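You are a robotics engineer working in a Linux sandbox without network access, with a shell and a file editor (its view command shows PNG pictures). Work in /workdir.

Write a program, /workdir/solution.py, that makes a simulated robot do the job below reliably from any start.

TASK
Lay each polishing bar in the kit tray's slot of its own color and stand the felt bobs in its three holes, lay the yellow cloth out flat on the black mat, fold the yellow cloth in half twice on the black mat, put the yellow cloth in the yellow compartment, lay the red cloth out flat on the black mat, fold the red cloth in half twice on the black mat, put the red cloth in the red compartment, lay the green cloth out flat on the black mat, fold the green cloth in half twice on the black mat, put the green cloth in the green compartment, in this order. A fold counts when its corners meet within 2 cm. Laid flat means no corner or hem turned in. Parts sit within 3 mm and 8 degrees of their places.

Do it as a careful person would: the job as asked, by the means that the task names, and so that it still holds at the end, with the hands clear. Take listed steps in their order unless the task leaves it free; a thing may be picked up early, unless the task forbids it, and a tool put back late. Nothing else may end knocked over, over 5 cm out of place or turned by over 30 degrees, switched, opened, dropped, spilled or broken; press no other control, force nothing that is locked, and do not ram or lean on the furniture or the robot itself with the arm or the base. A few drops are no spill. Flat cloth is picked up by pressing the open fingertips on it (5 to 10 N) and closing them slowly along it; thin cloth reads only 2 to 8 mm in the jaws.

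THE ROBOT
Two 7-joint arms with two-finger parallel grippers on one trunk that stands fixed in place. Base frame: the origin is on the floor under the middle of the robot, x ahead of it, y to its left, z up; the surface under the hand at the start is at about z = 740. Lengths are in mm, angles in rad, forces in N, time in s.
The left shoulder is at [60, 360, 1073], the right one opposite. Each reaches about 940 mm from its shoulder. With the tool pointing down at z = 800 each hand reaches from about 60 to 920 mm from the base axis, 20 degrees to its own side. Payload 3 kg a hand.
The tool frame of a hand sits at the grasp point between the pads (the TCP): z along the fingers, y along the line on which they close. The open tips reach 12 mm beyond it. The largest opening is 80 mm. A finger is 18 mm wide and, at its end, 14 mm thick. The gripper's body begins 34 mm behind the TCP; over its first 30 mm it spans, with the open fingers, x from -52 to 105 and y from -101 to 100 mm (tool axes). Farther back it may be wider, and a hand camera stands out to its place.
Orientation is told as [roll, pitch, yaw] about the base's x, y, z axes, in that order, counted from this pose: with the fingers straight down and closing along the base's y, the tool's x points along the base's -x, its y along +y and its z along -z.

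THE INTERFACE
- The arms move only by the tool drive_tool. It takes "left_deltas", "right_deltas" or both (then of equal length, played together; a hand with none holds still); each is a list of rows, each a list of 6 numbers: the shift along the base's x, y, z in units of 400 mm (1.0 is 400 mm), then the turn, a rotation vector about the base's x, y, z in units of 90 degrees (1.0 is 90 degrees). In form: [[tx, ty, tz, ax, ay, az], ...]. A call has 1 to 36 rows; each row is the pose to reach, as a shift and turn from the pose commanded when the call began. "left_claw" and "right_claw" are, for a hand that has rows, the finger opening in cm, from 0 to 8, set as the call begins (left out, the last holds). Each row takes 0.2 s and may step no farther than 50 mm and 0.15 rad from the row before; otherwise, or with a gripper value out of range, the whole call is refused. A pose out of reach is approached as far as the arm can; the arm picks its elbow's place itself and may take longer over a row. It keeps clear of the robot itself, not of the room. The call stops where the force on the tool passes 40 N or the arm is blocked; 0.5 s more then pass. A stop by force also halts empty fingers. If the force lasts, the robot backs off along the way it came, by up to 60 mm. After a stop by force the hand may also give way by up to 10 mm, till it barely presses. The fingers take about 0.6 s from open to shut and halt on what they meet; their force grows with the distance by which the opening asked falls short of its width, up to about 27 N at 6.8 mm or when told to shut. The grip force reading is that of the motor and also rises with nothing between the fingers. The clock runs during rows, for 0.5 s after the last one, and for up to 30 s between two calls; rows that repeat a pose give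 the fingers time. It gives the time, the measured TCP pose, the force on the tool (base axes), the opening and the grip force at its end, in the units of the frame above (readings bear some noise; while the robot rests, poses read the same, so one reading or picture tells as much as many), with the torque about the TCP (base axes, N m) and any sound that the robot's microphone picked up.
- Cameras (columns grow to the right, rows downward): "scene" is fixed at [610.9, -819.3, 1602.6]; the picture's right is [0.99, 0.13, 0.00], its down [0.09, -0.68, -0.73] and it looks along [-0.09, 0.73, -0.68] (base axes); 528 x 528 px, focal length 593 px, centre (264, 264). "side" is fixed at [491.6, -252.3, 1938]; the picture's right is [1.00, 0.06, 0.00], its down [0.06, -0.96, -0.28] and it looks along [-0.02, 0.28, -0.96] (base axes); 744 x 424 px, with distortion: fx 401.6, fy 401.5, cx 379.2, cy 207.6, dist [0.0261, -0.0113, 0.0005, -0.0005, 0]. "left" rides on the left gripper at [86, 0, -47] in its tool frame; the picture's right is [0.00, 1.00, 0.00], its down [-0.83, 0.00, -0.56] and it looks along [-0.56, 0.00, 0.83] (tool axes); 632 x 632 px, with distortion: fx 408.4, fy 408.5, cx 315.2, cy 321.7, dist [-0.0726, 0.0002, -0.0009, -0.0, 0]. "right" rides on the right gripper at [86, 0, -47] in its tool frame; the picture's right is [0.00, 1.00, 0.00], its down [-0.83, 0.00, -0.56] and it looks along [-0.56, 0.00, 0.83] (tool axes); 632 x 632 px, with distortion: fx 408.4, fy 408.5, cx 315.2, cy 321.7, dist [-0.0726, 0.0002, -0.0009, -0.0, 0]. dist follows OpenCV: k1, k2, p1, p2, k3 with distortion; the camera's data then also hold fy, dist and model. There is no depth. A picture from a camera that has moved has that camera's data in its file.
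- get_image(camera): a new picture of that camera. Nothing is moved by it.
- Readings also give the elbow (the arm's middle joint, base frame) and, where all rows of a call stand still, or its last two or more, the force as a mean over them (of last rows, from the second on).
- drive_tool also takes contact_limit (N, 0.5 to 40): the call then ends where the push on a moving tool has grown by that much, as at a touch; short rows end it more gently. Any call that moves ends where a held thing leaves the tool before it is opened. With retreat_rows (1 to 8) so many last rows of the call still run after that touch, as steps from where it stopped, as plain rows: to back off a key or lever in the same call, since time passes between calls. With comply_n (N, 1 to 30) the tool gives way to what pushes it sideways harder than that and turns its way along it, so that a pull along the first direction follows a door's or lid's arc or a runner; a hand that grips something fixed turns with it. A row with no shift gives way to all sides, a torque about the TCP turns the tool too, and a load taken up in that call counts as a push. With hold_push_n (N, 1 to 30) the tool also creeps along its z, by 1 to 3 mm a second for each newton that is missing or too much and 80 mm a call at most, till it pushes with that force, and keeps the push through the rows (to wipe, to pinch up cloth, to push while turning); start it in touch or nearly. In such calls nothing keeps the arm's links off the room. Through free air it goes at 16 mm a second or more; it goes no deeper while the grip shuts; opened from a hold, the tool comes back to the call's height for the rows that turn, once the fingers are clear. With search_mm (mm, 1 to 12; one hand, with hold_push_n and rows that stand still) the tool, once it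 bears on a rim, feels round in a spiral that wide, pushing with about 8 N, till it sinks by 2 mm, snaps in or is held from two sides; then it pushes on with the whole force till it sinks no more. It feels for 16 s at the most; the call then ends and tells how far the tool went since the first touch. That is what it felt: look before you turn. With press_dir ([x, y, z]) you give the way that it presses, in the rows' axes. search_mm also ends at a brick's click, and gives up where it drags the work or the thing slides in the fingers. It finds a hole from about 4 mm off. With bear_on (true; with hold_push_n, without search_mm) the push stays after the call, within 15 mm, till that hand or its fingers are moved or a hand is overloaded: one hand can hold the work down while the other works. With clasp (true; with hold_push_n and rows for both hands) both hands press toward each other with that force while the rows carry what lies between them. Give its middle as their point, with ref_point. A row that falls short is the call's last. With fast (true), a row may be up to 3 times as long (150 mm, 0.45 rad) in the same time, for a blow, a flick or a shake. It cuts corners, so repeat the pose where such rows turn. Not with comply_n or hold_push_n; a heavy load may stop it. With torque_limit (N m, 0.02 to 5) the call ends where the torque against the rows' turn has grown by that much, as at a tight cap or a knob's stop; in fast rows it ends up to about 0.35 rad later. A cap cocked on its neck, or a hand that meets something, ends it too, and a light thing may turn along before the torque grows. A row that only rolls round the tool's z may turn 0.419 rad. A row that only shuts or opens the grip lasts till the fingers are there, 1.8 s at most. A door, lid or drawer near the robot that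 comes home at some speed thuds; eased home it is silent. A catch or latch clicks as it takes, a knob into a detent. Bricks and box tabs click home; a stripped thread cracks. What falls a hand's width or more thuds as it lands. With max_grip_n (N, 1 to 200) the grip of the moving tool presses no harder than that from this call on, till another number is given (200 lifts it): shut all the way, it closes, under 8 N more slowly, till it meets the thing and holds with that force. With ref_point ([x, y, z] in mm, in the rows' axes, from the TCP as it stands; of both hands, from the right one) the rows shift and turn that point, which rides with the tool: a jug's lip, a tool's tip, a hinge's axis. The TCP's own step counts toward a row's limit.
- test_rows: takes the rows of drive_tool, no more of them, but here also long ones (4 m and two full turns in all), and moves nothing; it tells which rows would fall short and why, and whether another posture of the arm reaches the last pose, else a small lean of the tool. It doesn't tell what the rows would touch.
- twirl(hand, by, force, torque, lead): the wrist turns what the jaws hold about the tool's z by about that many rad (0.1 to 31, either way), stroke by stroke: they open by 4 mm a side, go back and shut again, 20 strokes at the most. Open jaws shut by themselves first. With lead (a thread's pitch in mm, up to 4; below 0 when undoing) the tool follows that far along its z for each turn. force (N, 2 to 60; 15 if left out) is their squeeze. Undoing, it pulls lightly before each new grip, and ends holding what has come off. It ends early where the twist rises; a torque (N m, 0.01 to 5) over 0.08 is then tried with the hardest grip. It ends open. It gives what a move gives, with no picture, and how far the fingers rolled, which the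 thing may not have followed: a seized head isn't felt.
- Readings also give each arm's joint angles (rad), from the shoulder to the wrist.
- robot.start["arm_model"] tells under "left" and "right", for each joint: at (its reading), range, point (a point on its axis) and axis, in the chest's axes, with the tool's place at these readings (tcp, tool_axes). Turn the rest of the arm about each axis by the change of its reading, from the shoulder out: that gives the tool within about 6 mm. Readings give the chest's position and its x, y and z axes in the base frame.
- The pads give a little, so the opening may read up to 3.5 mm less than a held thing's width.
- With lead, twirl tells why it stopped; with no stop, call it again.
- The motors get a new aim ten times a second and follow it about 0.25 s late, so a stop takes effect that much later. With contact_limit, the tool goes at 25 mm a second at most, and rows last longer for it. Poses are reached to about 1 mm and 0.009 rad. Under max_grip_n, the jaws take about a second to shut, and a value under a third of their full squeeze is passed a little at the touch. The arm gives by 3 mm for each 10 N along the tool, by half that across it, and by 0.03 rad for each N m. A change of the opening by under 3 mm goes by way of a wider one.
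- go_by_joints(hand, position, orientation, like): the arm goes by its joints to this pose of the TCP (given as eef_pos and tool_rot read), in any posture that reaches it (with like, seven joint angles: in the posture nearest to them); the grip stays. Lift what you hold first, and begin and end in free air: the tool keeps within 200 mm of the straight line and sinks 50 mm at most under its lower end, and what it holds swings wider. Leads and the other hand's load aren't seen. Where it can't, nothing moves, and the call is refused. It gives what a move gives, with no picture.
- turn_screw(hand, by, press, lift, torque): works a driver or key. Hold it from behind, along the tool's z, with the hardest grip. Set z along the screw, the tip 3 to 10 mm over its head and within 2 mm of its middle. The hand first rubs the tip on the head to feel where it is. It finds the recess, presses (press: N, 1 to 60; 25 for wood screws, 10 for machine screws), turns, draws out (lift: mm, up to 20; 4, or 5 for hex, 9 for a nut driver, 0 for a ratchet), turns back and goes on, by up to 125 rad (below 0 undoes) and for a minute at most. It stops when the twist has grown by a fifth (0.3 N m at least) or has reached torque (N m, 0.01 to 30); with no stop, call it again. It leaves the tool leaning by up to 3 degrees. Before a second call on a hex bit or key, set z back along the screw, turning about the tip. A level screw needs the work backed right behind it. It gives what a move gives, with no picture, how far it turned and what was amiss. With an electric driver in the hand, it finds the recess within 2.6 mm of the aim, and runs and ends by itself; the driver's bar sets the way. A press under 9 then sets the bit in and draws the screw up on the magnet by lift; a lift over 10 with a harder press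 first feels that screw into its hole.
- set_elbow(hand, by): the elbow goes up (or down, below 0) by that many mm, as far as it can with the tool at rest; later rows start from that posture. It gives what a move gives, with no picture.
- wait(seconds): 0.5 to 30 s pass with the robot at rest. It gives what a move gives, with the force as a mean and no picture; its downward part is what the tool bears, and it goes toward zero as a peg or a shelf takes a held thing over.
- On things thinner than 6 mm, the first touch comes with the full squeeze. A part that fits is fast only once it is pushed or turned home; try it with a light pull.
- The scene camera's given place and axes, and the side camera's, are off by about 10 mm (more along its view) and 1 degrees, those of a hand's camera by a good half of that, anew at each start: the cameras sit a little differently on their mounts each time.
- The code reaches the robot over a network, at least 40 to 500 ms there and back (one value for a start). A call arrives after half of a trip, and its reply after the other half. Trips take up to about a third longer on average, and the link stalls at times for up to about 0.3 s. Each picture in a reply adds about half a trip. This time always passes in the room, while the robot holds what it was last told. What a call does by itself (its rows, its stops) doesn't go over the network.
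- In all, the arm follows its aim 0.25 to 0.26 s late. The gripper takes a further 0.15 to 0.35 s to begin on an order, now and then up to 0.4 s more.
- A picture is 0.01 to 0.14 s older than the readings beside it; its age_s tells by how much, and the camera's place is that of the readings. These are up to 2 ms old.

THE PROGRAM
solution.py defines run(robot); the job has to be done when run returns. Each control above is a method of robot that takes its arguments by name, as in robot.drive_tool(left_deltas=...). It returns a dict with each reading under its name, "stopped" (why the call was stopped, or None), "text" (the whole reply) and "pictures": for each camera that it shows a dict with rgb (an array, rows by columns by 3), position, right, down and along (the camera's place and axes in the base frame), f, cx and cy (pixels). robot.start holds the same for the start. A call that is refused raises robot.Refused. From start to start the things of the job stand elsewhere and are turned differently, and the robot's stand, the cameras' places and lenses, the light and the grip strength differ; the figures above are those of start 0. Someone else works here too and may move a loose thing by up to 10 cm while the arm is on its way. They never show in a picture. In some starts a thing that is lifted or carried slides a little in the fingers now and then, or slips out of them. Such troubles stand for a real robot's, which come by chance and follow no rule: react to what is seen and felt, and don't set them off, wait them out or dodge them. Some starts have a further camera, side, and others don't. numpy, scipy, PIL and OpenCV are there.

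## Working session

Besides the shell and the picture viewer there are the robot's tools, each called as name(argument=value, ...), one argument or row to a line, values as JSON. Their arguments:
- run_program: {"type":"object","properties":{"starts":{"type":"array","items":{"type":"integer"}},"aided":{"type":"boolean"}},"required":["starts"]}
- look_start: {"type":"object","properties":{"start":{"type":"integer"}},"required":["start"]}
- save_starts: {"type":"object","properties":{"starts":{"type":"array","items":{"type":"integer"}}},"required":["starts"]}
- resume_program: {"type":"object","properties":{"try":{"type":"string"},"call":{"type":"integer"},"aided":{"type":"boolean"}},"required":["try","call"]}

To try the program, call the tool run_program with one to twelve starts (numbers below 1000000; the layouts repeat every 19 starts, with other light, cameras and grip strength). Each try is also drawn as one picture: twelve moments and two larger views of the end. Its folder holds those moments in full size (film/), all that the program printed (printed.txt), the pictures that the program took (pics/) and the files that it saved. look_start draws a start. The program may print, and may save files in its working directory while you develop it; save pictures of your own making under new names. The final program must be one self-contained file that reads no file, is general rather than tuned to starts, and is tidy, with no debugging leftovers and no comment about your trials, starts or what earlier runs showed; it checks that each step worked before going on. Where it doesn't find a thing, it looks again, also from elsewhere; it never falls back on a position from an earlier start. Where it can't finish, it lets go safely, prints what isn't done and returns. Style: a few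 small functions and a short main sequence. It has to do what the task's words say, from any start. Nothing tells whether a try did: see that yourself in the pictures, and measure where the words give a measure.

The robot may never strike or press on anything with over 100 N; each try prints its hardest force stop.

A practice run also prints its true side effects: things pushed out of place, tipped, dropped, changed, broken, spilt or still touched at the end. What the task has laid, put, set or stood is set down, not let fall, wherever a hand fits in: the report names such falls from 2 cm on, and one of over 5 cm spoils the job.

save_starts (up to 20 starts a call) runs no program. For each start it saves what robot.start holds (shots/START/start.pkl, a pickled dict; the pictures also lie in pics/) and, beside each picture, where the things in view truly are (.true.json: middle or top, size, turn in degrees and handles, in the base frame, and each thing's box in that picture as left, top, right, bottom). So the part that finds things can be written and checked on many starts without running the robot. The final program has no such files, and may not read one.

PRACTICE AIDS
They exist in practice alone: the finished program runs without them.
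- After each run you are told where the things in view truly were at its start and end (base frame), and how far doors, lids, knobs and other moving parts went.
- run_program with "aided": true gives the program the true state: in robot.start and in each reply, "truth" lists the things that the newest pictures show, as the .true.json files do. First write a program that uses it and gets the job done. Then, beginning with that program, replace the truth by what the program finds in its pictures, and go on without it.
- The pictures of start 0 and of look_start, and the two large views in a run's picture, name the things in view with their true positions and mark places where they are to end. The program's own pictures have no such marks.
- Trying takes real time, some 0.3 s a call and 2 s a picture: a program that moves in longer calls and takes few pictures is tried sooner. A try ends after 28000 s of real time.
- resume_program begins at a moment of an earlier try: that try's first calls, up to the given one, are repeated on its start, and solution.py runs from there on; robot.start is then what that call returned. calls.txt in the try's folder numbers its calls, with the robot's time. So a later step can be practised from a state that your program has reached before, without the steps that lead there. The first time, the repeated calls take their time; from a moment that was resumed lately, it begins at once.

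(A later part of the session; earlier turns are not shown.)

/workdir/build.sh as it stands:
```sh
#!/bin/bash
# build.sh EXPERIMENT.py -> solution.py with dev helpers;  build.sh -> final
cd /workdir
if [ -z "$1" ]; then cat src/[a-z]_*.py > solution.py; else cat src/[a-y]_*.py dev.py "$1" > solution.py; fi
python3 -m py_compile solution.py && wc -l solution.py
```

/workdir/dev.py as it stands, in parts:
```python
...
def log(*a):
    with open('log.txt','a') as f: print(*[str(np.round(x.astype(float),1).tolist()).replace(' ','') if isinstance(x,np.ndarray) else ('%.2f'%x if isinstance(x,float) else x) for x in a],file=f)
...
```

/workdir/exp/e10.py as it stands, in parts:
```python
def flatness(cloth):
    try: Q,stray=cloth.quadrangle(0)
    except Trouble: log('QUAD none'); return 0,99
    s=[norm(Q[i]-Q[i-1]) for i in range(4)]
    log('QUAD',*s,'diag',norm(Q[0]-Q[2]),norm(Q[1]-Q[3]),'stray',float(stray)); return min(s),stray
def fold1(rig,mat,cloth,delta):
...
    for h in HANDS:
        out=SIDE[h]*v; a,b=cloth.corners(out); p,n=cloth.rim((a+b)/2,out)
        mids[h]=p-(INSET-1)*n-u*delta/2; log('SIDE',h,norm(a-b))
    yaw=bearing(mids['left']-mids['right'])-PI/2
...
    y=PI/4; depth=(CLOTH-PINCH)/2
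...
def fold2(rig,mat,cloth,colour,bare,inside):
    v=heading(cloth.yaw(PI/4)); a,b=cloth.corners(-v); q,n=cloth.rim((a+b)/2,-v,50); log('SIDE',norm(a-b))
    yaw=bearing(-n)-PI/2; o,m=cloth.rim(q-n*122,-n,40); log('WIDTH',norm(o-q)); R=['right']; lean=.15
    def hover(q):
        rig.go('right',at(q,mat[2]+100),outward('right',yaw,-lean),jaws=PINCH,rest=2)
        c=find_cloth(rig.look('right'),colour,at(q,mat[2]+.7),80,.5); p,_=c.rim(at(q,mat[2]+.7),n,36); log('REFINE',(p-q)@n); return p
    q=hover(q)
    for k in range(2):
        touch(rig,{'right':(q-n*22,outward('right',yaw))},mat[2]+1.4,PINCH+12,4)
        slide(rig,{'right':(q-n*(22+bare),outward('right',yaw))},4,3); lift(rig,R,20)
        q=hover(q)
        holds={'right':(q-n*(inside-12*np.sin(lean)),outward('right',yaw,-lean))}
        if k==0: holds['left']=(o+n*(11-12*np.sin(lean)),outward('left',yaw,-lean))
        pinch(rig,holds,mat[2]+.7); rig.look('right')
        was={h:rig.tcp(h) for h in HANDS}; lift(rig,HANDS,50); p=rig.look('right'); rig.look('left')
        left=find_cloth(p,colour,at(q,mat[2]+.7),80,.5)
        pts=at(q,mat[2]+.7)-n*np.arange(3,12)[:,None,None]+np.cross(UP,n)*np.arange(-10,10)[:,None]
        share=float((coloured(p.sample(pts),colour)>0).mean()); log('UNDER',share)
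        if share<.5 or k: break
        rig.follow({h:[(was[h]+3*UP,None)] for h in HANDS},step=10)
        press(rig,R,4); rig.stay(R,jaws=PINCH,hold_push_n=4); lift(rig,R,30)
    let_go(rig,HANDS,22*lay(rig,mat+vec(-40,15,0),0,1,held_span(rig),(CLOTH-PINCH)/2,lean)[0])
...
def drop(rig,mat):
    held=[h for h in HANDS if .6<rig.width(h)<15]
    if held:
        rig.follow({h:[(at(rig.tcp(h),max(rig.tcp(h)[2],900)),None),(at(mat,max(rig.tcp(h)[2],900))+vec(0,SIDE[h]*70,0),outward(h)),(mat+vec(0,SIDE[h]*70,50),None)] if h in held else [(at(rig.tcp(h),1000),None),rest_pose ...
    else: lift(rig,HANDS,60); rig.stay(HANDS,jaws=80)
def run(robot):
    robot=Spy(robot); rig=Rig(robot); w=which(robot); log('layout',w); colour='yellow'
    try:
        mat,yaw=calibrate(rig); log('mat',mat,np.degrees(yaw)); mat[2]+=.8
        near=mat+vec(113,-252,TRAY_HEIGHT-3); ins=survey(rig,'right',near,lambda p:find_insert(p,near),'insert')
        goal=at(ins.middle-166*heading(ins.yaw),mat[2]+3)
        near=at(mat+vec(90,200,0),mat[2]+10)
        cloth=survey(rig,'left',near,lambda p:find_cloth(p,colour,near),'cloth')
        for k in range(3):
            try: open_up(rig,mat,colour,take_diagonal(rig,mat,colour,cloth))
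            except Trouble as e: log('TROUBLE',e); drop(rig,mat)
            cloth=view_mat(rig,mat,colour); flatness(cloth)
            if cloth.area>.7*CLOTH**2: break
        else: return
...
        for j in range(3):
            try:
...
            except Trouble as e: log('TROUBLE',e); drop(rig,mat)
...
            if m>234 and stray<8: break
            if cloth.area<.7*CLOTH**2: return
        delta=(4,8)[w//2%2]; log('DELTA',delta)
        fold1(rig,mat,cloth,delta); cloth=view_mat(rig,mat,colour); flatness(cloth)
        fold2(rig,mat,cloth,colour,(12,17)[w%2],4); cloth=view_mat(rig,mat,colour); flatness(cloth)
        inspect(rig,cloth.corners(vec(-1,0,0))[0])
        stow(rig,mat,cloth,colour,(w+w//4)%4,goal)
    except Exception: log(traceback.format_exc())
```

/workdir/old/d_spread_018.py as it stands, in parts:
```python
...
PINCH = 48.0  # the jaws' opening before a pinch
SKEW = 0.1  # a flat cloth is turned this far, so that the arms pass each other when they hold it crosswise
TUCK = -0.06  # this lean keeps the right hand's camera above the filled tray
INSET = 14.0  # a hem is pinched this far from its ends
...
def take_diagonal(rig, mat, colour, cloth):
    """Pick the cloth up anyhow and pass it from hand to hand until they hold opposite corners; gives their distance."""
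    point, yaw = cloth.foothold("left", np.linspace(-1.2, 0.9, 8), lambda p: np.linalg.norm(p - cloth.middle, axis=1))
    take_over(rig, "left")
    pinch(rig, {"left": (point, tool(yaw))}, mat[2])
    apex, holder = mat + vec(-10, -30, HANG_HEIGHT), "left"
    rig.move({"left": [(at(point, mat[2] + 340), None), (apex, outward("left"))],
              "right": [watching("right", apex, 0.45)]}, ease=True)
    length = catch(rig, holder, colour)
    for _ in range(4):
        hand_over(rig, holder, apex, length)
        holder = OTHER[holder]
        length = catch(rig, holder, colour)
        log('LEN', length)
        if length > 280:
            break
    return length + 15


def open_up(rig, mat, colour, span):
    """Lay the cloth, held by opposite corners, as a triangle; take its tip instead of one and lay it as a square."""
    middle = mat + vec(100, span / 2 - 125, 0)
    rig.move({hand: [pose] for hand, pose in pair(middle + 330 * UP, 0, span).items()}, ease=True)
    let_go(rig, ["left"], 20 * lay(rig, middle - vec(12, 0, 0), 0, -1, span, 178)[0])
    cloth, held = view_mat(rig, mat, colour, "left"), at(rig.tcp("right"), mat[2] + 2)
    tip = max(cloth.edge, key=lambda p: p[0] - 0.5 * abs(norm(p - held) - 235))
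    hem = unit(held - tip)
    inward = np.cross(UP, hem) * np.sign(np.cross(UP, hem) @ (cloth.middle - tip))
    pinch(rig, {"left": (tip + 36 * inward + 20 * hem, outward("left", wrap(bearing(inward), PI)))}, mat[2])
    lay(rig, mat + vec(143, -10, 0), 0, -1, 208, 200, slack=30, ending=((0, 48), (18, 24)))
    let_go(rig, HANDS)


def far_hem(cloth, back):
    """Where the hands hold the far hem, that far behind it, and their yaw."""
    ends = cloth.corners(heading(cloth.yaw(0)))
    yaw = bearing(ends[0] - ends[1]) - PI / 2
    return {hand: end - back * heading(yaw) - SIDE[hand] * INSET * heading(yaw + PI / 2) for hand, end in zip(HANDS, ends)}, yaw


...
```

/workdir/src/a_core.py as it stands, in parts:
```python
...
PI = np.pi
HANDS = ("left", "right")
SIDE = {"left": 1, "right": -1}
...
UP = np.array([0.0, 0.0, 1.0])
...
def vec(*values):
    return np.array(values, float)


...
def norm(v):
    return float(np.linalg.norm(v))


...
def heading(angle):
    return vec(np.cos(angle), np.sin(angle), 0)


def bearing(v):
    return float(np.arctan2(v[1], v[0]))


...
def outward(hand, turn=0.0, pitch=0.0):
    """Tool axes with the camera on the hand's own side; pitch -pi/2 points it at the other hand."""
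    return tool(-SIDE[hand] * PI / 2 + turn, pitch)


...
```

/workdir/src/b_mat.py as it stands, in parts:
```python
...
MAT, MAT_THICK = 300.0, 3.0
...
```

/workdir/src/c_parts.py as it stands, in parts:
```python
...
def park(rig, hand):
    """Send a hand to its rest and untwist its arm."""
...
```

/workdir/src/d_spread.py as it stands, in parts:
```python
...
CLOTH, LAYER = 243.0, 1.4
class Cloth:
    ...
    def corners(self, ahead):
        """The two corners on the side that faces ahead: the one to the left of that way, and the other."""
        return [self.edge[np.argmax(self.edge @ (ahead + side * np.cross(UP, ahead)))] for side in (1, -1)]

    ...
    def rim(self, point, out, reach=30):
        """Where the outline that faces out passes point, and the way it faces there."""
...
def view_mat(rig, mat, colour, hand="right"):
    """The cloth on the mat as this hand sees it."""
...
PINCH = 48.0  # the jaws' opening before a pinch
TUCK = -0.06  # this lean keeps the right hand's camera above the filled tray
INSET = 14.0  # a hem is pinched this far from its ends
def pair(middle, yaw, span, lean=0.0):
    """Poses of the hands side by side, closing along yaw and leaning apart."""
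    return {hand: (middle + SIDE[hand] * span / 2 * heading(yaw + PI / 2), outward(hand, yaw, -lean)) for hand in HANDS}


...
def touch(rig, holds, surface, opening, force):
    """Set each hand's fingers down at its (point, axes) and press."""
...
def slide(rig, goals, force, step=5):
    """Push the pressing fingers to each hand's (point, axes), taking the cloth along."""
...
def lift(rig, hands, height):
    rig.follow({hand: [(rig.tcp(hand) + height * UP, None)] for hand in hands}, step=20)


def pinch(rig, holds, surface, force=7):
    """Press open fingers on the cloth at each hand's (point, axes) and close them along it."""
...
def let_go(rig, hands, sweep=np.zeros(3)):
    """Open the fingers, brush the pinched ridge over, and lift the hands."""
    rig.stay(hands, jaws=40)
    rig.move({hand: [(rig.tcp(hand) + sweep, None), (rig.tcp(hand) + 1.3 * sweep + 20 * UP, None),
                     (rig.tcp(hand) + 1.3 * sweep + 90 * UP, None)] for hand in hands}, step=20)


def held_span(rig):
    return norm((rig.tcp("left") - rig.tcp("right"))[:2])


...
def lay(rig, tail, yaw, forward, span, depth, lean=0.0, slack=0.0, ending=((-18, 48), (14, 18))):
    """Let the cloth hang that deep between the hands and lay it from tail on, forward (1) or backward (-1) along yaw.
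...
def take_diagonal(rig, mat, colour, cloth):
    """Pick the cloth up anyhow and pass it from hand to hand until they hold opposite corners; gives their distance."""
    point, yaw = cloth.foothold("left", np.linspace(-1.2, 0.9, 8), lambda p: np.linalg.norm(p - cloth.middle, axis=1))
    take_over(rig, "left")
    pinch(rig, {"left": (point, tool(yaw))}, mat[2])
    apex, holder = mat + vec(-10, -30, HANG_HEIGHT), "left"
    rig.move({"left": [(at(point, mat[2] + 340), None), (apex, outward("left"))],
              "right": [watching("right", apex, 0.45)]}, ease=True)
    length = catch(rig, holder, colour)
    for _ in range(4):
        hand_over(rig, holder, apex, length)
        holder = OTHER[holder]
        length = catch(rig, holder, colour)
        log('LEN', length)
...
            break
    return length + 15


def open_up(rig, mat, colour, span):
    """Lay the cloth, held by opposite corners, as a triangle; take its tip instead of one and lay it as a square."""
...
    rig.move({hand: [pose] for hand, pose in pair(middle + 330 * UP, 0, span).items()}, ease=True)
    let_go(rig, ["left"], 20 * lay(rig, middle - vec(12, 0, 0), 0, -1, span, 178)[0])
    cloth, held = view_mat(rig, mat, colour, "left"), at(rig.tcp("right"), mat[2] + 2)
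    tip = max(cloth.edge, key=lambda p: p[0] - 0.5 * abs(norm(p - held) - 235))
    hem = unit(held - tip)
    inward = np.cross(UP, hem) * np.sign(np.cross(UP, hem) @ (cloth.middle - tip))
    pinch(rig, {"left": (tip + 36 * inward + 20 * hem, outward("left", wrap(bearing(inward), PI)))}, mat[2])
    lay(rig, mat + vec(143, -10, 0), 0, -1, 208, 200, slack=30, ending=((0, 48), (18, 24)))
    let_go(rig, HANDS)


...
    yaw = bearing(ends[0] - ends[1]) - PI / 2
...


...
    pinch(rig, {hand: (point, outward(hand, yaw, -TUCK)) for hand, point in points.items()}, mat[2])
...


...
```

```bash
cd /workdir && cp src/d_spread.py old/d_spread_018.py && python3 - <<'E'
s=open('src/d_spread.py').read()
s=s.replace("SKEW = 0.1  # a flat cloth is turned this far, so that the arms pass each other when they hold it crosswise\n","")
s=s.replace("if length > 280:","if length > 258:")
s=s.replace("    middle = mat + vec(100, span / 2 - 125, 0)\n","    middle = vec(max(mat[0] + 100, 578), mat[1] + span / 2 - 125, mat[2])\n")
s=s[:s.index("def far_hem(")]
s+='''def hem_holds(cloth, forward, inside):
    """Where the hands hold the far (1) or near (-1) hem, that far inside it, and their yaw."""
    ends = cloth.corners(forward * heading(cloth.yaw(0)))[::forward]
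    yaw = bearing(ends[0] - ends[1]) - PI / 2
    offsets = {hand: forward * inside * heading(yaw) + SIDE[hand] * INSET * heading(yaw + PI / 2) for hand in HANDS}
    return {hand: end - offsets[hand] for hand, end in zip(HANDS, ends)}, yaw


def lay_anew(rig, mat, cloth, forward, tab=10.0):
    """Lift the cloth by its far (1) or near (-1) hem and lay it that way; this hem ends folded under."""
    points, yaw = hem_holds(cloth, forward, tab + PINCH / 2)
    pinch(rig, {hand: (point, outward(hand, yaw, -TUCK)) for hand, point in points.items()}, mat[2])
    depth, drag = CLOTH - tab - PINCH, 50
    tail = mat + vec(forward * (MAT / 2 - PINCH / 2 - depth - drag), -8, 0)
    ahead, _ = lay(rig, tail, 0, forward, held_span(rig) - 4, depth, TUCK, slack=24, ending=((drag - 32, 48), (drag, 18)))
    let_go(rig, HANDS, 22 * ahead)


def draw(rig, mat, cloth, forward, reach, force=4):
    """Press shut fingers on the far (1) or near (-1) hem and draw it out to reach from the mat's middle."""
    points, yaw = hem_holds(cloth, forward, 20)
    touch(rig, {hand: (point, outward(hand, yaw, -TUCK)) for hand, point in points.items()}, mat[2], 4, force)
    slide(rig, pair(mat + vec(forward * (reach - 20), -8, 0), 0, held_span(rig), TUCK), force)
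    lift(rig, HANDS, 40)
'''
open('src/d_spread.py','w').write(s)
e=open('exp/e9.py').read()
a=e.index("def fold1("); b=e.index("def fold2(")
e=e[:a]+'''def fold1(rig,mat,cloth,delta):
    u=heading(cloth.yaw(0)); v=np.cross(UP,u); mids={}
    for h in HANDS:
        out=SIDE[h]*v; a,b=cloth.corners(out); p,n=cloth.rim((a+b)/2,out)
        mids[h]=p-(INSET-1)*n-u*delta/2; log('SIDE',h,norm(a-b))
    yaw=bearing(mids['left']-mids['right'])-PI/2
    pinch(rig,{h:(mids[h],outward(h,yaw,-TUCK)) for h in HANDS},mat[2])
    y=PI/4; depth=(CLOTH-PINCH)/2
    let_go(rig,HANDS,22*lay(rig,mat-76*heading(y),y,1,held_span(rig)-2,depth,.05,slack=12)[0])
'''+e[b:]
a=e.index("        park(rig,'right')\n"); b=e.index("        delta=(4,8)")
e=e[:a]+'''        park(rig,'right'); tab,force=((10,4),(4,4),(10,6))[w%3]; log('VARIANT',tab,force); F=1
        for j in range(3):
            try:
                lay_anew(rig,mat,cloth,F,tab); cloth=view_mat(rig,mat,colour); flatness(cloth)
                draw(rig,mat,cloth,-F,min(146,mat[0]-296) if F>0 else 146,force)
            except Trouble as e: log('TROUBLE',e); drop(rig,mat)
            cloth=view_mat(rig,mat,colour); m,stray=flatness(cloth); F=-F
            if m>234 and stray<8: break
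            if cloth.area<.7*CLOTH**2: return
'''+e[b:]
e=e.replace("for k in range(2):\n            try: open_up","for k in range(3):\n            try: open_up")
open('exp/e10.py','w').write(e)
E
./build.sh exp/e10.py && sed -i 's/SH=\[(.1,243,243)\]/SH=[(0.,243,243)]/' tmp/mock.py && ./py tmp/mock.py; grep -n "Traceback\|Error\|TROUBLE" -A3 /tmp/mock/log.txt | head -20; grep -n "lay_anew\|draw\|fold1" /tmp/mock/log.txt | cut -c1-200
```

```text
969 solution.py
62:t99 lay_anew/pinch/touch/travel n12 r[566.6,23.4,825.7] F[0,0,0] w48.0 g0  r[0.0,0.06,1.57]
63:t102 lay_anew/pinch/touch/travel n8 l[566.6,236.6,825.7] F[0,1,-1] w48.0 g0  l[0.0,0.06,-1.57]
64:t103 lay_anew/pinch/touch n3 l[566.6,236.6,766.7] F[0,1,-1] w48.0 g0 r[566.6,23.4,766.7] F[0,0,0] w48.0 g0  l[0.0,0.06,-1.57] r[0.0,0.06,1.57]
65:t105 lay_anew/pinch/touch n3 l[566.6,236.6,759.7] F[0,1,-1] w48.0 g0 r[566.6,23.4,759.7] F[0,0,0] w48.0 g0  l[0.0,0.06,-1.57] r[0.0,0.06,1.57]
66:t106 lay_anew/pinch/touch n3 l[566.6,236.6,756.2] F[0,1,-1] w48.0 g0 r[566.6,23.4,756.2] F[0,0,0] w48.0 g0  l[0.0,0.06,-1.57] r[0.0,0.06,1.57]
67:t107 lay_anew/pinch/touch/press n3 l[566.6,236.6,756.2] F[0,1,-1] w48.0 g0 T[0,-2] r[566.6,23.4,756.2] F[0,0,0] w48.0 g0 T[1,0]  l[0.0,0.06,-1.57] r[0.0,0.06,1.57]
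68:t108 lay_anew/pinch n1 l[566.6,236.6,756.2] F[0,1,-1] w2.0 g0 T[0,-2] r[566.6,23.4,756.2] F[0,0,0] w2.0 g0 T[1,0]  l[0.0,0.06,-1.57] r[0.0,0.06,1.57]
70:t113 lay_anew/lay/hang n18 l[356.0,226.6,1003.2] F[0,1,-1] w2.0 g0 r[356.0,17.4,1003.2] F[0,0,0] w2.0 g0  l[0.0,0.06,-1.57] r[0.0,0.06,1.57]
71:t116 lay_anew/lay/pull_taut n12 l[356.0,250.6,1003.2] F[0,1,-1] w2.0 g0  l[0.0,0.06,-1.57]
73:t121 lay_anew/lay n23 l[606.0,237.1,761.2] F[0,1,-1] w2.0 g0 r[606.0,6.9,761.2] F[0,0,0] w2.0 g0  l[0.0,0.06,-1.57] r[0.0,0.06,1.57]
74:t122 lay_anew/let_go n1 l[606.0,237.1,761.2] F[0,1,-1] w40.0 g0 r[606.0,6.9,761.2] F[0,0,0] w40.0 g0  l[0.0,0.06,-1.57] r[0.0,0.06,1.57]
75:t124 lay_anew/let_go n6 l[634.6,237.1,851.2] F[0,1,-1] w40.0 g0 r[634.6,6.9,851.2] F[0,0,0] w40.0 g0  l[0.0,0.06,-1.57] r[0.0,0.06,1.57]
81:t131 draw/touch/travel n6 r[379.4,23.4,825.7] F[0,0,0] w4.0 g0  r[0.0,0.06,1.57]
82:t134 draw/touch/travel n7 l[379.4,236.6,825.7] F[0,1,-1] w4.0 g0  l[0.0,0.06,-1.57]
83:t135 draw/touch n3 l[379.4,236.6,766.7] F[0,1,-1] w4.0 g0 r[379.4,23.4,766.7] F[0,0,0] w4.0 g0  l[0.0,0.06,-1.57] r[0.0,0.06,1.57]
84:t136 draw/touch n3 l[379.4,236.6,759.7] F[0,1,-1] w4.0 g0 r[379.4,23.4,759.7] F[0,0,0] w4.0 g0  l[0.0,0.06,-1.57] r[0.0,0.06,1.57]
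85:t138 draw/touch n3 l[379.4,236.6,756.2] F[0,1,-1] w4.0 g0 r[379.4,23.4,756.2] F[0,0,0] w4.0 g0  l[0.0,0.06,-1.57] r[0.0,0.06,1.57]
86:t139 draw/touch/press n3 l[379.4,236.6,756.2] F[0,1,-1] w4.0 g0 T[0,-2] r[379.4,23.4,756.2] F[0,0,0] w4.0 g0 T[1,0]  l[0.0,0.06,-1.57] r[0.0,0.06,1.57]
87:t141 draw/slide n6 l[354.0,228.6,756.2] F[0,1,-1] w4.0 g0 T[0,-2] r[354.0,15.4,756.2] F[0,0,0] w4.0 g0 T[1,0]  l[0.0,0.06,-1.57] r[0.0,0.06,1.57]
88:t142 draw/lift n2 l[354.0,228.6,796.2] F[0,1,-1] w4.0 g0 r[354.0,15.4,796.2] F[0,0,0] w4.0 g0  l[0.0,0.06,-1.57] r[0.0,0.06,1.57]
97:t149 fold1/pinch/touch/travel n6 r[476.0,22.0,825.7] F[0,0,0] w48.0 g0  r[0.0,0.06,1.57]
98:t152 fold1/pinch/touch/travel n7 l[476.0,238.0,825.7] F[0,1,-1] w48.0 g0  l[0.0,0.06,-1.57]
99:t153 fold1/pinch/touch n3 l[476.0,238.0,766.7] F[0,1,-1] w48.0 g0 r[476.0,22.0,766.7] F[0,0,0] w48.0 g0  l[0.0,0.06,-1.57] r[0.0,0.06,1.57]
100:t154 fold1/pinch/touch n3 l[476.0,238.0,759.7] F[0,1,-1] w48.0 g0 r[476.0,22.0,759.7] F[0,0,0] w48.0 g0  l[0.0,0.06,-1.57] r[0.0,0.06,1.57]
101:t156 fold1/pinch/touch n3 l[476.0,238.0,756.2] F[0,1,-1] w48.0 g0 r[476.0,22.0,756.2] F[0,0,0] w48.0 g0  l[0.0,0.06,-1.57] r[0.0,0.06,1.57]
102:t157 fold1/pinch/touch/press n3 l[476.0,238.0,756.2] F[0,1,-1] w48.0 g0 T[0,-2] r[476.0,22.0,756.2] F[0,0,0] w48.0 g0 T[1,0]  l[0.0,0.06,-1.57] r[0.0,0.06,1.57]
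103:t158 fold1/pinch n1 l[476.0,238.0,756.2] F[0,1,-1] w2.0 g0 T[0,-2] r[476.0,22.0,756.2] F[0,0,0] w2.0 g0 T[1,0]  l[0.0,0.06,-1.57] r[0.0,0.06,1.57]
105:t162 fold1/lay/hang n15 l[340.0,141.3,915.7] F[0,1,-1] w2.0 g0 r[491.3,-10.0,915.7] F[0,0,0] w2.0 g0  l[-0.0,-0.05,-0.79] r[0.0,-0.05,2.36]
106:t164 fold1/lay/pull_taut n7 l[331.5,149.8,915.7] F[0,1,-1] w2.0 g0  l[-0.0,-0.05,-0.79]
108:t168 fold1/lay n15 l[426.3,233.9,761.2] F[0,1,-1] w2.0 g0 r[583.9,76.3,761.2] F[0,0,0] w2.0 g0  l[0.0,-0.05,-0.79] r[0.0,-0.05,2.36]
109:t169 fold1/let_go n1 l[426.3,233.9,761.2] F[0,1,-1] w40.0 g0 r[583.9,76.3,761.2] F[0,0,0] w40.0 g0  l[0.0,-0.05,-0.79] r[0.0,-0.05,2.36]
110:t171 fold1/let_go n6 l[446.5,254.2,851.2] F[0,1,-1] w40.0 g0 r[604.2,96.5,851.2] F[0,0,0] w40.0 g0  l[0.0,-0.05,-0.79] r[0.0,-0.05,2.36]solution.py:243: UserWarning: Gimbal lock detected. Setting third angle to zero since it is not possible to uniquely determine all angles.
```

run_program(
  starts=[0,1,2,3,4,5,6,8,9,10,15,17],
  aided=true,
)

```text
start 0: the program ran to its end; ended at 414 s after 254 calls; force stops 13, the hardest at 40 N; side effects: pk yellow is still touched; picture: runs/019_start0/film.png
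truly, at the start (base frame, mm): felt bob middle [728.0, -94.0, 772.0], turned -62.0 degrees; felt bob middle [747.0, -129.0, 772.0], turned -62.0 degrees; felt bob middle [766.0, -165.0, 772.0], turned -62.0 degrees; white polishing bar middle [732.0, 62.0, 752.0], turned -96.0 degrees; brown polishing bar middle [690.0, 1.0, 752.0], turned -97.0 degrees; blue polishing bar middle [714.0, 140.0, 752.0], turned -94.0 degrees; yellow cloth middle [430.0, 384.0, 755.0]; black mat top [480.0, 130.0, 743.0], turned -90.0 degrees; yellow compartment top [427.0, -122.0, 746.0], turned -90.0 degrees; red cloth middle [602.0, 380.0, 753.0]; red compartment top [427.0, -288.0, 746.0], turned -90.0 degrees; green cloth middle [716.0, 236.0, 755.0]; green compartment top [593.0, -288.0, 746.0], turned -90.0 degrees; cream impeller middle [385.0, -550.0, 746.0], turned -76.0 degrees; hose tail middle [560.0, -545.0, 776.0], turned -90.0 degrees; cream impeller middle [467.0, -550.0, 746.0], turned -68.0 degrees
truly, at the end (base frame, mm): felt bob middle [728.0, -94.0, 772.0], turned -62.0 degrees; felt bob middle [747.0, -129.0, 772.0], turned -62.0 degrees; felt bob middle [766.0, -165.0, 772.0], turned -62.0 degrees; white polishing bar middle [732.0, 62.0, 752.0], turned -96.0 degrees; brown polishing bar middle [711.0, -1.0, 752.0], turned -98.0 degrees; blue polishing bar middle [714.0, 140.0, 752.0], turned -94.0 degrees; yellow cloth middle [478.0, 122.0, 751.0]; black mat top [480.0, 130.0, 743.0], turned -90.0 degrees; yellow compartment top [427.0, -122.0, 746.0], turned -90.0 degrees; red cloth middle [602.0, 380.0, 753.0]; red compartment top [427.0, -288.0, 746.0], turned -90.0 degrees; green cloth middle [716.0, 237.0, 755.0]; green compartment top [593.0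, -288.0, 746.0], turned -90.0 degrees; polishing kit tray middle [510.0, -205.0, 757.0], turned -90.0 degrees; narrow drilled block middle [747.0, -129.0, 751.0], turned -62.0 degrees

start 1: the program ran to its end; ended at 242 s after 129 calls; force stops 6, the hardest at 40 N; side effects: pk yellow is still touched; picture: runs/019_start1/film.png
truly, at the start (base frame, mm): felt bob middle [761.0, -102.0, 772.0], turned -120.0 degrees; felt bob middle [741.0, -137.0, 772.0], turned -120.0 degrees; felt bob middle [721.0, -172.0, 772.0], turned -120.0 degrees; white polishing bar middle [714.0, 56.0, 752.0], turned -87.0 degrees; brown polishing bar middle [690.0, -2.0, 752.0], turned -92.0 degrees; blue polishing bar middle [722.0, 137.0, 752.0], turned -81.0 degrees; yellow cloth middle [430.0, 384.0, 755.0]; black mat top [480.0, 130.0, 743.0], turned -90.0 degrees; yellow compartment top [427.0, -122.0, 746.0], turned -90.0 degrees; red cloth middle [602.0, 380.0, 753.0]; red compartment top [427.0, -288.0, 746.0], turned -90.0 degrees; green cloth middle [716.0, 236.0, 755.0]; green compartment top [593.0, -288.0, 746.0], turned -90.0 degrees; narrow drilled block middle [741.0, -137.0, 751.0], turned -120.0 degrees; polishing kit tray middle [510.0, -205.0, 757.0], turned -90.0 degrees; red poppet middle [560.0, -489.0, 765.0], turned -90.0 degrees
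truly, at the end (base frame, mm): felt bob middle [761.0, -102.0, 772.0], turned -120.0 degrees; felt bob middle [741.0, -137.0, 772.0], turned -120.0 degrees; felt bob middle [721.0, -172.0, 772.0], turned -120.0 degrees; white polishing bar middle [714.0, 56.0, 752.0], turned -87.0 degrees; brown polishing bar middle [708.0, -6.0, 752.0], turned -96.0 degrees; blue polishing bar middle [722.0, 137.0, 752.0], turned -81.0 degrees; yellow cloth middle [461.0, 123.0, 745.0]; black mat top [480.0, 130.0, 743.0], turned -90.0 degrees; yellow compartment top [427.0, -122.0, 746.0], turned -90.0 degrees; red cloth middle [602.0, 380.0, 753.0]; red compartment top [427.0, -288.0, 746.0], turned -90.0 degrees; green cloth middle [716.0, 237.0, 755.0]; green compartment top [593.0, -288.0, 746.0], turned -90.0 degrees; polishing kit tray middle [510.0, -205.0, 757.0], turned -90.0 degrees; narrow drilled block middle [741.0, -137.0, 751.0], turned -120.0 degrees

start 2: the program ran to its end; ended at 365 s after 236 calls; force stops 18, the hardest at 40 N; side effects: none; picture: runs/019_start2/film.png
truly, at the start (base frame, mm): felt bob middle [797.0, 0.0, 772.0], turned -66.0 degrees; felt bob middle [813.0, -37.0, 772.0], turned -66.0 degrees; felt bob middle [830.0, -73.0, 772.0], turned -66.0 degrees; white polishing bar middle [690.0, 58.0, 752.0], turned -87.0 degrees; brown polishing bar middle [701.0, 0.0, 752.0], turned -83.0 degrees; blue polishing bar middle [736.0, 131.0, 752.0], turned -77.0 degrees; yellow cloth middle [430.0, 384.0, 755.0]; black mat top [480.0, 130.0, 743.0], turned -90.0 degrees; yellow compartment top [427.0, -122.0, 746.0], turned -90.0 degrees; red cloth middle [602.0, 380.0, 753.0]; red compartment top [427.0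, -288.0, 746.0], turned -90.0 degrees; green cloth middle [716.0, 236.0, 755.0]; green compartment top [593.0, -288.0, 746.0], turned -90.0 degrees; cream impeller middle [385.0, -550.0, 746.0], turned -76.0 degrees; hose tail middle [560.0, -545.0, 776.0], turned -90.0 degrees; cream impeller middle [467.0, -550.0, 746.0], turned -68.0 degrees
truly, at the end (base frame, mm): felt bob middle [797.0, 0.0, 772.0], turned -66.0 degrees; felt bob middle [813.0, -37.0, 772.0], turned -66.0 degrees; felt bob middle [830.0, -73.0, 772.0], turned -66.0 degrees; white polishing bar middle [690.0, 58.0, 752.0], turned -87.0 degrees; brown polishing bar middle [712.0, -1.0, 752.0], turned -86.0 degrees; blue polishing bar middle [736.0, 131.0, 752.0], turned -77.0 degrees; yellow cloth middle [424.0, -127.0, 755.0]; black mat top [480.0, 130.0, 743.0], turned -90.0 degrees; yellow compartment top [427.0, -122.0, 746.0], turned -90.0 degrees; red cloth middle [602.0, 380.0, 753.0]; red compartment top [427.0, -288.0, 746.0], turned -90.0 degrees; green cloth middle [716.0, 237.0, 755.0]; green compartment top [593.0, -288.0, 746.0], turned -90.0 degrees; polishing kit tray middle [510.0, -205.0, 757.0], turned -90.0 degrees; red poppet middle [560.0, -489.0, 765.0], turned -90.0 degrees; narrow drilled block middle [813.0, -37.0, 751.0], turned -66.0 degrees

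start 3: the program ran to its end; ended at 349 s after 199 calls; force stops 6, the hardest at 40 N; side effects: none; picture: runs/019_start3/film.png
truly, at the start (base frame, mm): felt bob middle [727.0, -130.0, 772.0], turned -59.0 degrees; felt bob middle [748.0, -164.0, 772.0], turned -59.0 degrees; felt bob middle [768.0, -198.0, 772.0], turned -59.0 degrees; white polishing bar middle [680.0, 59.0, 752.0], turned -82.0 degrees; brown polishing bar middle [712.0, 5.0, 752.0], turned -87.0 degrees; blue polishing bar middle [692.0, 132.0, 752.0], turned -108.0 degrees; yellow cloth middle [430.0, 384.0, 755.0]; black mat top [480.0, 130.0, 743.0], turned -90.0 degrees; yellow compartment top [427.0, -122.0, 746.0], turned -90.0 degrees; red cloth middle [602.0, 380.0, 753.0]; red compartment top [427.0, -288.0, 746.0], turned -90.0 degrees; green cloth middle [716.0, 236.0, 755.0]; green compartment top [593.0, -288.0, 746.0], turned -90.0 degrees; polishing kit tray middle [510.0, -205.0, 757.0], turned -90.0 degrees; narrow drilled block middle [748.0, -164.0, 751.0], turned -59.0 degrees; red poppet middle [560.0, -489.0, 765.0], turned -90.0 degrees
truly, at the end (base frame, mm): felt bob middle [727.0, -130.0, 772.0], turned -59.0 degrees; felt bob middle [748.0, -164.0, 772.0], turned -59.0 degrees; felt bob middle [768.0, -198.0, 772.0], turned -59.0 degrees; white polishing bar middle [680.0, 59.0, 752.0], turned -82.0 degrees; brown polishing bar middle [712.0, 5.0, 752.0], turned -87.0 degrees; blue polishing bar middle [692.0, 132.0, 752.0], turned -108.0 degrees; yellow cloth middle [427.0, -129.0, 751.0]; black mat top [480.0, 130.0, 743.0], turned -90.0 degrees; yellow compartment top [427.0, -122.0, 746.0], turned -90.0 degrees; red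 cloth middle [602.0, 380.0, 753.0]; red compartment top [427.0, -288.0, 746.0], turned -90.0 degrees; green cloth middle [716.0, 237.0, 755.0]; green compartment top [593.0, -288.0, 746.0], turned -90.0 degrees; polishing kit tray middle [510.0, -205.0, 757.0], turned -90.0 degrees; narrow drilled block middle [748.0, -164.0, 751.0], turned -59.0 degrees; red poppet middle [560.0, -489.0, 765.0], turned -90.0 degrees

start 4: the program ran to its end; ended at 619 s after 405 calls; force stops 25, the hardest at 40 N; side effects: none; picture: runs/019_start4/film.png
truly, at the start (base frame, mm): felt bob middle [762.0, -127.0, 772.0], turned -100.0 degrees; felt bob middle [755.0, -167.0, 772.0], turned -100.0 degrees; felt bob middle [748.0, -206.0, 772.0], turned -100.0 degrees; white polishing bar middle [693.0, 59.0, 752.0], turned -78.0 degrees; brown polishing bar middle [731.0, -1.0, 752.0], turned -95.0 degrees; blue polishing bar middle [741.0, 123.0, 752.0], turned -82.0 degrees; yellow cloth middle [430.0, 384.0, 755.0]; black mat top [480.0, 130.0, 743.0], turned -90.0 degrees; yellow compartment top [427.0, -122.0, 746.0], turned -90.0 degrees; red cloth middle [602.0, 380.0, 753.0]; red compartment top [427.0, -288.0, 746.0], turned -90.0 degrees; green cloth middle [716.0, 236.0, 755.0]; green compartment top [593.0, -288.0, 746.0], turned -90.0 degrees; polishing kit tray middle [510.0, -205.0, 757.0], turned -90.0 degrees; narrow drilled block middle [755.0, -167.0, 751.0], turned -100.0 degrees
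truly, at the end (base frame, mm): felt bob middle [762.0, -127.0, 772.0], turned -100.0 degrees; felt bob middle [755.0, -167.0, 772.0], turned -100.0 degrees; felt bob middle [748.0, -206.0, 772.0], turned -100.0 degrees; white polishing bar middle [693.0, 59.0, 752.0], turned -78.0 degrees; brown polishing bar middle [731.0, -1.0, 752.0], turned -95.0 degrees; blue polishing bar middle [741.0, 123.0, 752.0], turned -82.0 degrees; yellow cloth middle [425.0, -112.0, 756.0]; black mat top [480.0, 130.0, 743.0], turned -90.0 degrees; yellow compartment top [428.0, -122.0, 746.0], turned -90.0 degrees; red cloth middle [602.0, 380.0, 753.0]; red compartment top [428.0, -288.0, 746.0], turned -90.0 degrees; green cloth middle [716.0, 237.0, 755.0]; green compartment top [594.0, -288.0, 746.0], turned -90.0 degrees; polishing kit tray middle [511.0, -205.0, 757.0], turned -90.0 degrees; narrow drilled block middle [755.0, -167.0, 751.0], turned -100.0 degrees; red poppet middle [560.0, -489.0, 765.0], turned -90.0 degrees

start 5: the program ran to its end; ended at 384 s after 255 calls; force stops 18, the hardest at 40 N; side effects: none; picture: runs/019_start5/film.png
truly, at the start (base frame, mm): felt bob middle [762.0, -82.0, 772.0], turned -62.0 degrees; felt bob middle [781.0, -117.0, 772.0], turned -62.0 degrees; felt bob middle [800.0, -152.0, 772.0], turned -62.0 degrees; white polishing bar middle [717.0, 60.0, 752.0], turned -82.0 degrees; brown polishing bar middle [701.0, 3.0, 752.0], turned -83.0 degrees; blue polishing bar middle [699.0, 124.0, 752.0], turned -73.0 degrees; yellow cloth middle [429.0, 384.0, 755.0]; black mat top [480.0, 130.0, 743.0], turned -90.0 degrees; yellow compartment top [427.0, -122.0, 746.0], turned -90.0 degrees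; red cloth middle [602.0, 380.0, 753.0]; red compartment top [427.0, -288.0, 746.0], turned -90.0 degrees; green cloth middle [716.0, 237.0, 755.0]; green compartment top [593.0, -288.0, 746.0], turned -90.0 degrees; polishing kit tray middle [510.0, -205.0, 757.0], turned -90.0 degrees; narrow drilled block middle [781.0, -117.0, 751.0], turned -62.0 degrees; brass taper plug middle [416.0, 784.0, 769.0], turned -56.0 degrees
truly, at the end (base frame, mm): felt bob middle [762.0, -82.0, 772.0], turned -62.0 degrees; felt bob middle [781.0, -117.0, 772.0], turned -62.0 degrees; felt bob middle [800.0, -152.0, 772.0], turned -62.0 degrees; white polishing bar middle [717.0, 60.0, 752.0], turned -82.0 degrees; brown polishing bar middle [713.0, 2.0, 752.0], turned -86.0 degrees; blue polishing bar middle [699.0, 124.0, 752.0], turned -73.0 degrees; yellow cloth middle [427.0, -121.0, 754.0]; black mat top [480.0, 130.0, 743.0], turned -90.0 degrees; yellow compartment top [427.0, -122.0, 746.0], turned -90.0 degrees; red cloth middle [602.0, 380.0, 753.0]; red compartment top [427.0, -288.0, 746.0], turned -90.0 degrees; green cloth middle [716.0, 237.0, 755.0]; green compartment top [593.0, -288.0, 746.0], turned -90.0 degrees; polishing kit tray middle [510.0, -205.0, 757.0], turned -90.0 degrees; narrow drilled block middle [781.0, -117.0, 751.0], turned -62.0 degrees; red poppet middle [560.0, -489.0, 765.0], turned -90.0 degrees

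start 6: the program ran to its end; ended at 513 s after 290 calls; force stops 4, the hardest at 44 N; side effects: none; picture: runs/019_start6/film.png
truly, at the start (base frame, mm): felt bob middle [798.0, -35.0, 772.0], turned -102.0 degrees; felt bob middle [790.0, -74.0, 772.0], turned -102.0 degrees; felt bob middle [782.0, -113.0, 772.0], turned -102.0 degrees; white polishing bar middle [684.0, 70.0, 752.0], turned -95.0 degrees; brown polishing bar middle [678.0, 6.0, 752.0], turned -93.0 degrees; blue polishing bar middle [697.0, 130.0, 752.0], turned -88.0 degrees; yellow cloth middle [429.0, 384.0, 755.0]; black mat top [480.0, 130.0, 743.0], turned -90.0 degrees; yellow compartment top [427.0, -122.0, 746.0], turned -90.0 degrees; red cloth middle [602.0, 380.0, 753.0]; red compartment top [427.0, -288.0, 746.0], turned -90.0 degrees; green cloth middle [716.0, 237.0, 755.0]; green compartment top [593.0, -288.0, 746.0], turned -90.0 degrees; polishing kit tray middle [510.0, -205.0, 757.0], turned -90.0 degrees; narrow drilled block middle [790.0, -74.0, 751.0], turned -102.0 degrees
truly, at the end (base frame, mm): felt bob middle [798.0, -35.0, 772.0], turned -102.0 degrees; felt bob middle [790.0, -74.0, 772.0], turned -102.0 degrees; felt bob middle [782.0, -113.0, 772.0], turned -102.0 degrees; white polishing bar middle [684.0, 70.0, 752.0], turned -95.0 degrees; brown polishing bar middle [712.0, 4.0, 752.0], turned -95.0 degrees; blue polishing bar middle [697.0, 130.0, 752.0], turned -88.0 degrees; yellow cloth middle [407.0, -101.0, 762.0]; black mat top [480.0, 130.0, 743.0], turned -90.0 degrees; yellow compartment top [427.0, -122.0, 746.0], turned -90.0 degrees; red cloth middle [602.0, 380.0, 753.0]; red compartment top [427.0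, -288.0, 746.0], turned -90.0 degrees; green cloth middle [716.0, 237.0, 755.0]; green compartment top [593.0, -288.0, 746.0], turned -90.0 degrees; polishing kit tray middle [510.0, -205.0, 757.0], turned -90.0 degrees; narrow drilled block middle [790.0, -74.0, 751.0], turned -102.0 degrees

start 8: the program ran to its end; ended at 380 s after 205 calls; force stops 3, the hardest at 40 N; side effects: none; picture: runs/019_start8/film.png
truly, at the start (base frame, mm): felt bob middle [761.0, -61.0, 772.0], turned -96.0 degrees; felt bob middle [757.0, -101.0, 772.0], turned -96.0 degrees; felt bob middle [753.0, -141.0, 772.0], turned -96.0 degrees; white polishing bar middle [721.0, 51.0, 752.0], turned -81.0 degrees; brown polishing bar middle [690.0, -2.0, 752.0], turned -92.0 degrees; blue polishing bar middle [709.0, 144.0, 752.0], turned -91.0 degrees; yellow cloth middle [430.0, 384.0, 755.0]; black mat top [480.0, 130.0, 743.0], turned -90.0 degrees; yellow compartment top [427.0, -122.0, 746.0], turned -90.0 degrees; red cloth middle [602.0, 380.0, 753.0]; red compartment top [427.0, -288.0, 746.0], turned -90.0 degrees; green cloth middle [716.0, 236.0, 755.0]; green compartment top [593.0, -288.0, 746.0], turned -90.0 degrees; polishing kit tray middle [510.0, -205.0, 757.0], turned -90.0 degrees; narrow drilled block middle [757.0, -101.0, 751.0], turned -96.0 degrees
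truly, at the end (base frame, mm): felt bob middle [761.0, -61.0, 772.0], turned -96.0 degrees; felt bob middle [757.0, -101.0, 772.0], turned -96.0 degrees; felt bob middle [753.0, -141.0, 772.0], turned -96.0 degrees; white polishing bar middle [721.0, 51.0, 752.0], turned -81.0 degrees; brown polishing bar middle [711.0, -4.0, 752.0], turned -93.0 degrees; blue polishing bar middle [709.0, 144.0, 752.0], turned -91.0 degrees; yellow cloth middle [423.0, -121.0, 754.0]; black mat top [480.0, 130.0, 743.0], turned -90.0 degrees; yellow compartment top [427.0, -122.0, 746.0], turned -90.0 degrees; red cloth middle [602.0, 380.0, 753.0]; red compartment top [427.0, -288.0, 746.0], turned -90.0 degrees; green cloth middle [716.0, 237.0, 755.0]; green compartment top [593.0, -288.0, 746.0], turned -90.0 degrees; polishing kit tray middle [510.0, -205.0, 757.0], turned -90.0 degrees; narrow drilled block middle [757.0, -101.0, 751.0], turned -96.0 degrees; red poppet middle [560.0, -489.0, 765.0], turned -90.0 degrees

start 9: the program ran to its end; ended at 296 s after 159 calls; force stops 16, the hardest at 40 N; side effects: none; picture: runs/019_start9/film.png
truly, at the start (base frame, mm): felt bob middle [776.0, -63.0, 772.0], turned -120.0 degrees; felt bob middle [756.0, -98.0, 772.0], turned -120.0 degrees; felt bob middle [736.0, -133.0, 772.0], turned -120.0 degrees; white polishing bar middle [691.0, 50.0, 752.0], turned -83.0 degrees; brown polishing bar middle [690.0, -2.0, 752.0], turned -92.0 degrees; blue polishing bar middle [738.0, 111.0, 752.0], turned -79.0 degrees; yellow cloth middle [430.0, 384.0, 755.0]; black mat top [480.0, 130.0, 743.0], turned -90.0 degrees; yellow compartment top [427.0, -122.0, 746.0], turned -90.0 degrees;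 red cloth middle [602.0, 380.0, 753.0]; red compartment top [427.0, -288.0, 746.0], turned -90.0 degrees; green cloth middle [716.0, 236.0, 755.0]; green compartment top [593.0, -288.0, 746.0], turned -90.0 degrees; polishing kit tray middle [510.0, -205.0, 757.0], turned -90.0 degrees; narrow drilled block middle [756.0, -98.0, 751.0], turned -120.0 degrees
truly, at the end (base frame, mm): felt bob middle [776.0, -63.0, 772.0], turned -120.0 degrees; felt bob middle [756.0, -98.0, 772.0], turned -120.0 degrees; felt bob middle [736.0, -133.0, 772.0], turned -120.0 degrees; white polishing bar middle [691.0, 50.0, 752.0], turned -83.0 degrees; brown polishing bar middle [710.0, -3.0, 752.0], turned -94.0 degrees; blue polishing bar middle [738.0, 111.0, 752.0], turned -79.0 degrees; yellow cloth middle [467.0, 102.0, 751.0]; black mat top [480.0, 130.0, 743.0], turned -90.0 degrees; yellow compartment top [427.0, -122.0, 746.0], turned -90.0 degrees; red cloth middle [602.0, 380.0, 753.0]; red compartment top [427.0, -288.0, 746.0], turned -90.0 degrees; green cloth middle [716.0, 237.0, 755.0]; green compartment top [593.0, -288.0, 746.0], turned -90.0 degrees; polishing kit tray middle [510.0, -205.0, 757.0], turned -90.0 degrees; narrow drilled block middle [756.0, -98.0, 751.0], turned -120.0 degrees

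start 10: the program ran to its end; ended at 253 s after 152 calls; force stops 9, the hardest at 40 N; side effects: pk yellow is still touched; picture: runs/019_start10/film.png
truly, at the start (base frame, mm): felt bob middle [737.0, -75.0, 772.0], turned -103.0 degrees; felt bob middle [729.0, -114.0, 772.0], turned -103.0 degrees; felt bob middle [720.0, -153.0, 772.0], turned -103.0 degrees; white polishing bar middle [720.0, 54.0, 752.0], turned -89.0 degrees; brown polishing bar middle [700.0, 5.0, 752.0], turned -93.0 degrees; blue polishing bar middle [698.0, 123.0, 752.0], turned -72.0 degrees; yellow cloth middle [429.0, 384.0, 755.0]; black mat top [480.0, 130.0, 743.0], turned -90.0 degrees; yellow compartment top [427.0, -122.0, 746.0], turned -90.0 degrees; red cloth middle [602.0, 380.0, 753.0]; red compartment top [427.0, -288.0, 746.0], turned -90.0 degrees; green cloth middle [716.0, 237.0, 755.0]; green compartment top [593.0, -288.0, 746.0], turned -90.0 degrees; polishing kit tray middle [510.0, -205.0, 757.0], turned -90.0 degrees; narrow drilled block middle [729.0, -114.0, 751.0], turned -103.0 degrees
truly, at the end (base frame, mm): felt bob middle [737.0, -75.0, 772.0], turned -103.0 degrees; felt bob middle [729.0, -114.0, 772.0], turned -103.0 degrees; felt bob middle [720.0, -153.0, 772.0], turned -103.0 degrees; white polishing bar middle [720.0, 54.0, 752.0], turned -89.0 degrees; brown polishing bar middle [708.0, 4.0, 752.0], turned -95.0 degrees; blue polishing bar middle [698.0, 123.0, 752.0], turned -72.0 degrees; yellow cloth middle [465.0, 122.0, 745.0]; black mat top [480.0, 130.0, 743.0], turned -90.0 degrees; yellow compartment top [427.0, -122.0, 746.0], turned -90.0 degrees; red cloth middle [602.0, 380.0, 753.0];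 red compartment top [427.0, -288.0, 746.0], turned -90.0 degrees; green cloth middle [716.0, 237.0, 755.0]; green compartment top [593.0, -288.0, 746.0], turned -90.0 degrees; polishing kit tray middle [510.0, -205.0, 757.0], turned -90.0 degrees; narrow drilled block middle [729.0, -114.0, 751.0], turned -103.0 degrees

start 15: the program ran to its end; ended at 356 s after 186 calls; force stops 2, the hardest at 40 N; side effects: none; picture: runs/019_start15/film.png
truly, at the start (base frame, mm): felt bob middle [712.0, -91.0, 772.0], turned -108.0 degrees; felt bob middle [700.0, -129.0, 772.0], turned -108.0 degrees; felt bob middle [688.0, -167.0, 772.0], turned -108.0 degrees; white polishing bar middle [676.0, 103.0, 752.0], turned -84.0 degrees; brown polishing bar middle [640.0, 48.0, 752.0], turned -92.0 degrees; blue polishing bar middle [694.0, 154.0, 752.0], turned -88.0 degrees; yellow cloth middle [380.0, 434.0, 755.0]; black mat top [430.0, 180.0, 743.0], turned -90.0 degrees; yellow compartment top [377.0, -72.0, 746.0], turned -90.0 degrees; red cloth middle [552.0, 430.0, 753.0]; red compartment top [377.0, -238.0, 746.0], turned -90.0 degrees; green cloth middle [666.0, 286.0, 755.0]; green compartment top [543.0, -238.0, 746.0], turned -90.0 degrees; polishing kit tray middle [460.0, -155.0, 757.0], turned -90.0 degrees
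truly, at the end (base frame, mm): felt bob middle [712.0, -91.0, 772.0], turned -108.0 degrees; felt bob middle [700.0, -129.0, 772.0], turned -108.0 degrees; felt bob middle [688.0, -167.0, 772.0], turned -108.0 degrees; white polishing bar middle [676.0, 103.0, 752.0], turned -84.0 degrees; brown polishing bar middle [640.0, 48.0, 752.0], turned -92.0 degrees; blue polishing bar middle [694.0, 154.0, 752.0], turned -88.0 degrees; yellow cloth middle [405.0, 165.0, 747.0]; black mat top [430.0, 180.0, 743.0], turned -90.0 degrees; yellow compartment top [377.0, -72.0, 746.0], turned -90.0 degrees; red cloth middle [552.0, 430.0, 753.0]; red compartment top [377.0, -238.0, 746.0], turned -90.0 degrees; green cloth middle [666.0, 286.0, 755.0]; green compartment top [543.0, -238.0, 746.0], turned -90.0 degrees; polishing kit tray middle [460.0, -155.0, 757.0], turned -90.0 degrees

start 17: the program ran to its end; ended at 271 s after 156 calls; force stops 14, the hardest at 40 N; side effects: none; picture: runs/019_start17/film.png
truly, at the start (base frame, mm): felt bob middle [811.0, -42.0, 772.0], turned -106.0 degrees; felt bob middle [800.0, -81.0, 772.0], turned -106.0 degrees; felt bob middle [789.0, -119.0, 772.0], turned -106.0 degrees; white polishing bar middle [784.0, 114.0, 752.0], turned -91.0 degrees; brown polishing bar middle [789.0, 52.0, 752.0], turned -88.0 degrees; blue polishing bar middle [764.0, 173.0, 752.0], turned -109.0 degrees; yellow cloth middle [480.0, 434.0, 755.0]; black mat top [530.0, 180.0, 743.0], turned -90.0 degrees; yellow compartment top [477.0, -72.0, 746.0], turned -90.0 degrees; red cloth middle [652.0, 430.0, 753.0]; red compartment top [477.0, -238.0, 746.0], turned -90.0 degrees; green cloth middle [766.0,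 286.0, 755.0]; green compartment top [643.0, -238.0, 746.0], turned -90.0 degrees; cream impeller middle [435.0, -585.0, 746.0], turned -90.0 degrees; cream impeller middle [435.0, -500.0, 746.0], turned -76.0 degrees; cream impeller middle [517.0, -585.0, 746.0], turned -99.0 degrees
truly, at the end (base frame, mm): felt bob middle [811.0, -42.0, 772.0], turned -106.0 degrees; felt bob middle [800.0, -81.0, 772.0], turned -106.0 degrees; felt bob middle [789.0, -119.0, 772.0], turned -106.0 degrees; white polishing bar middle [784.0, 114.0, 752.0], turned -91.0 degrees; brown polishing bar middle [789.0, 52.0, 752.0], turned -88.0 degrees; blue polishing bar middle [764.0, 173.0, 752.0], turned -109.0 degrees; yellow cloth middle [508.0, 149.0, 753.0]; black mat top [530.0, 180.0, 743.0], turned -90.0 degrees; yellow compartment top [477.0, -72.0, 746.0], turned -90.0 degrees; red cloth middle [652.0, 430.0, 753.0]; red compartment top [477.0, -238.0, 746.0], turned -90.0 degrees; green cloth middle [766.0, 287.0, 755.0]; green compartment top [643.0, -238.0, 746.0], turned -90.0 degrees; polishing kit tray middle [560.0, -155.0, 757.0], turned -90.0 degrees
```

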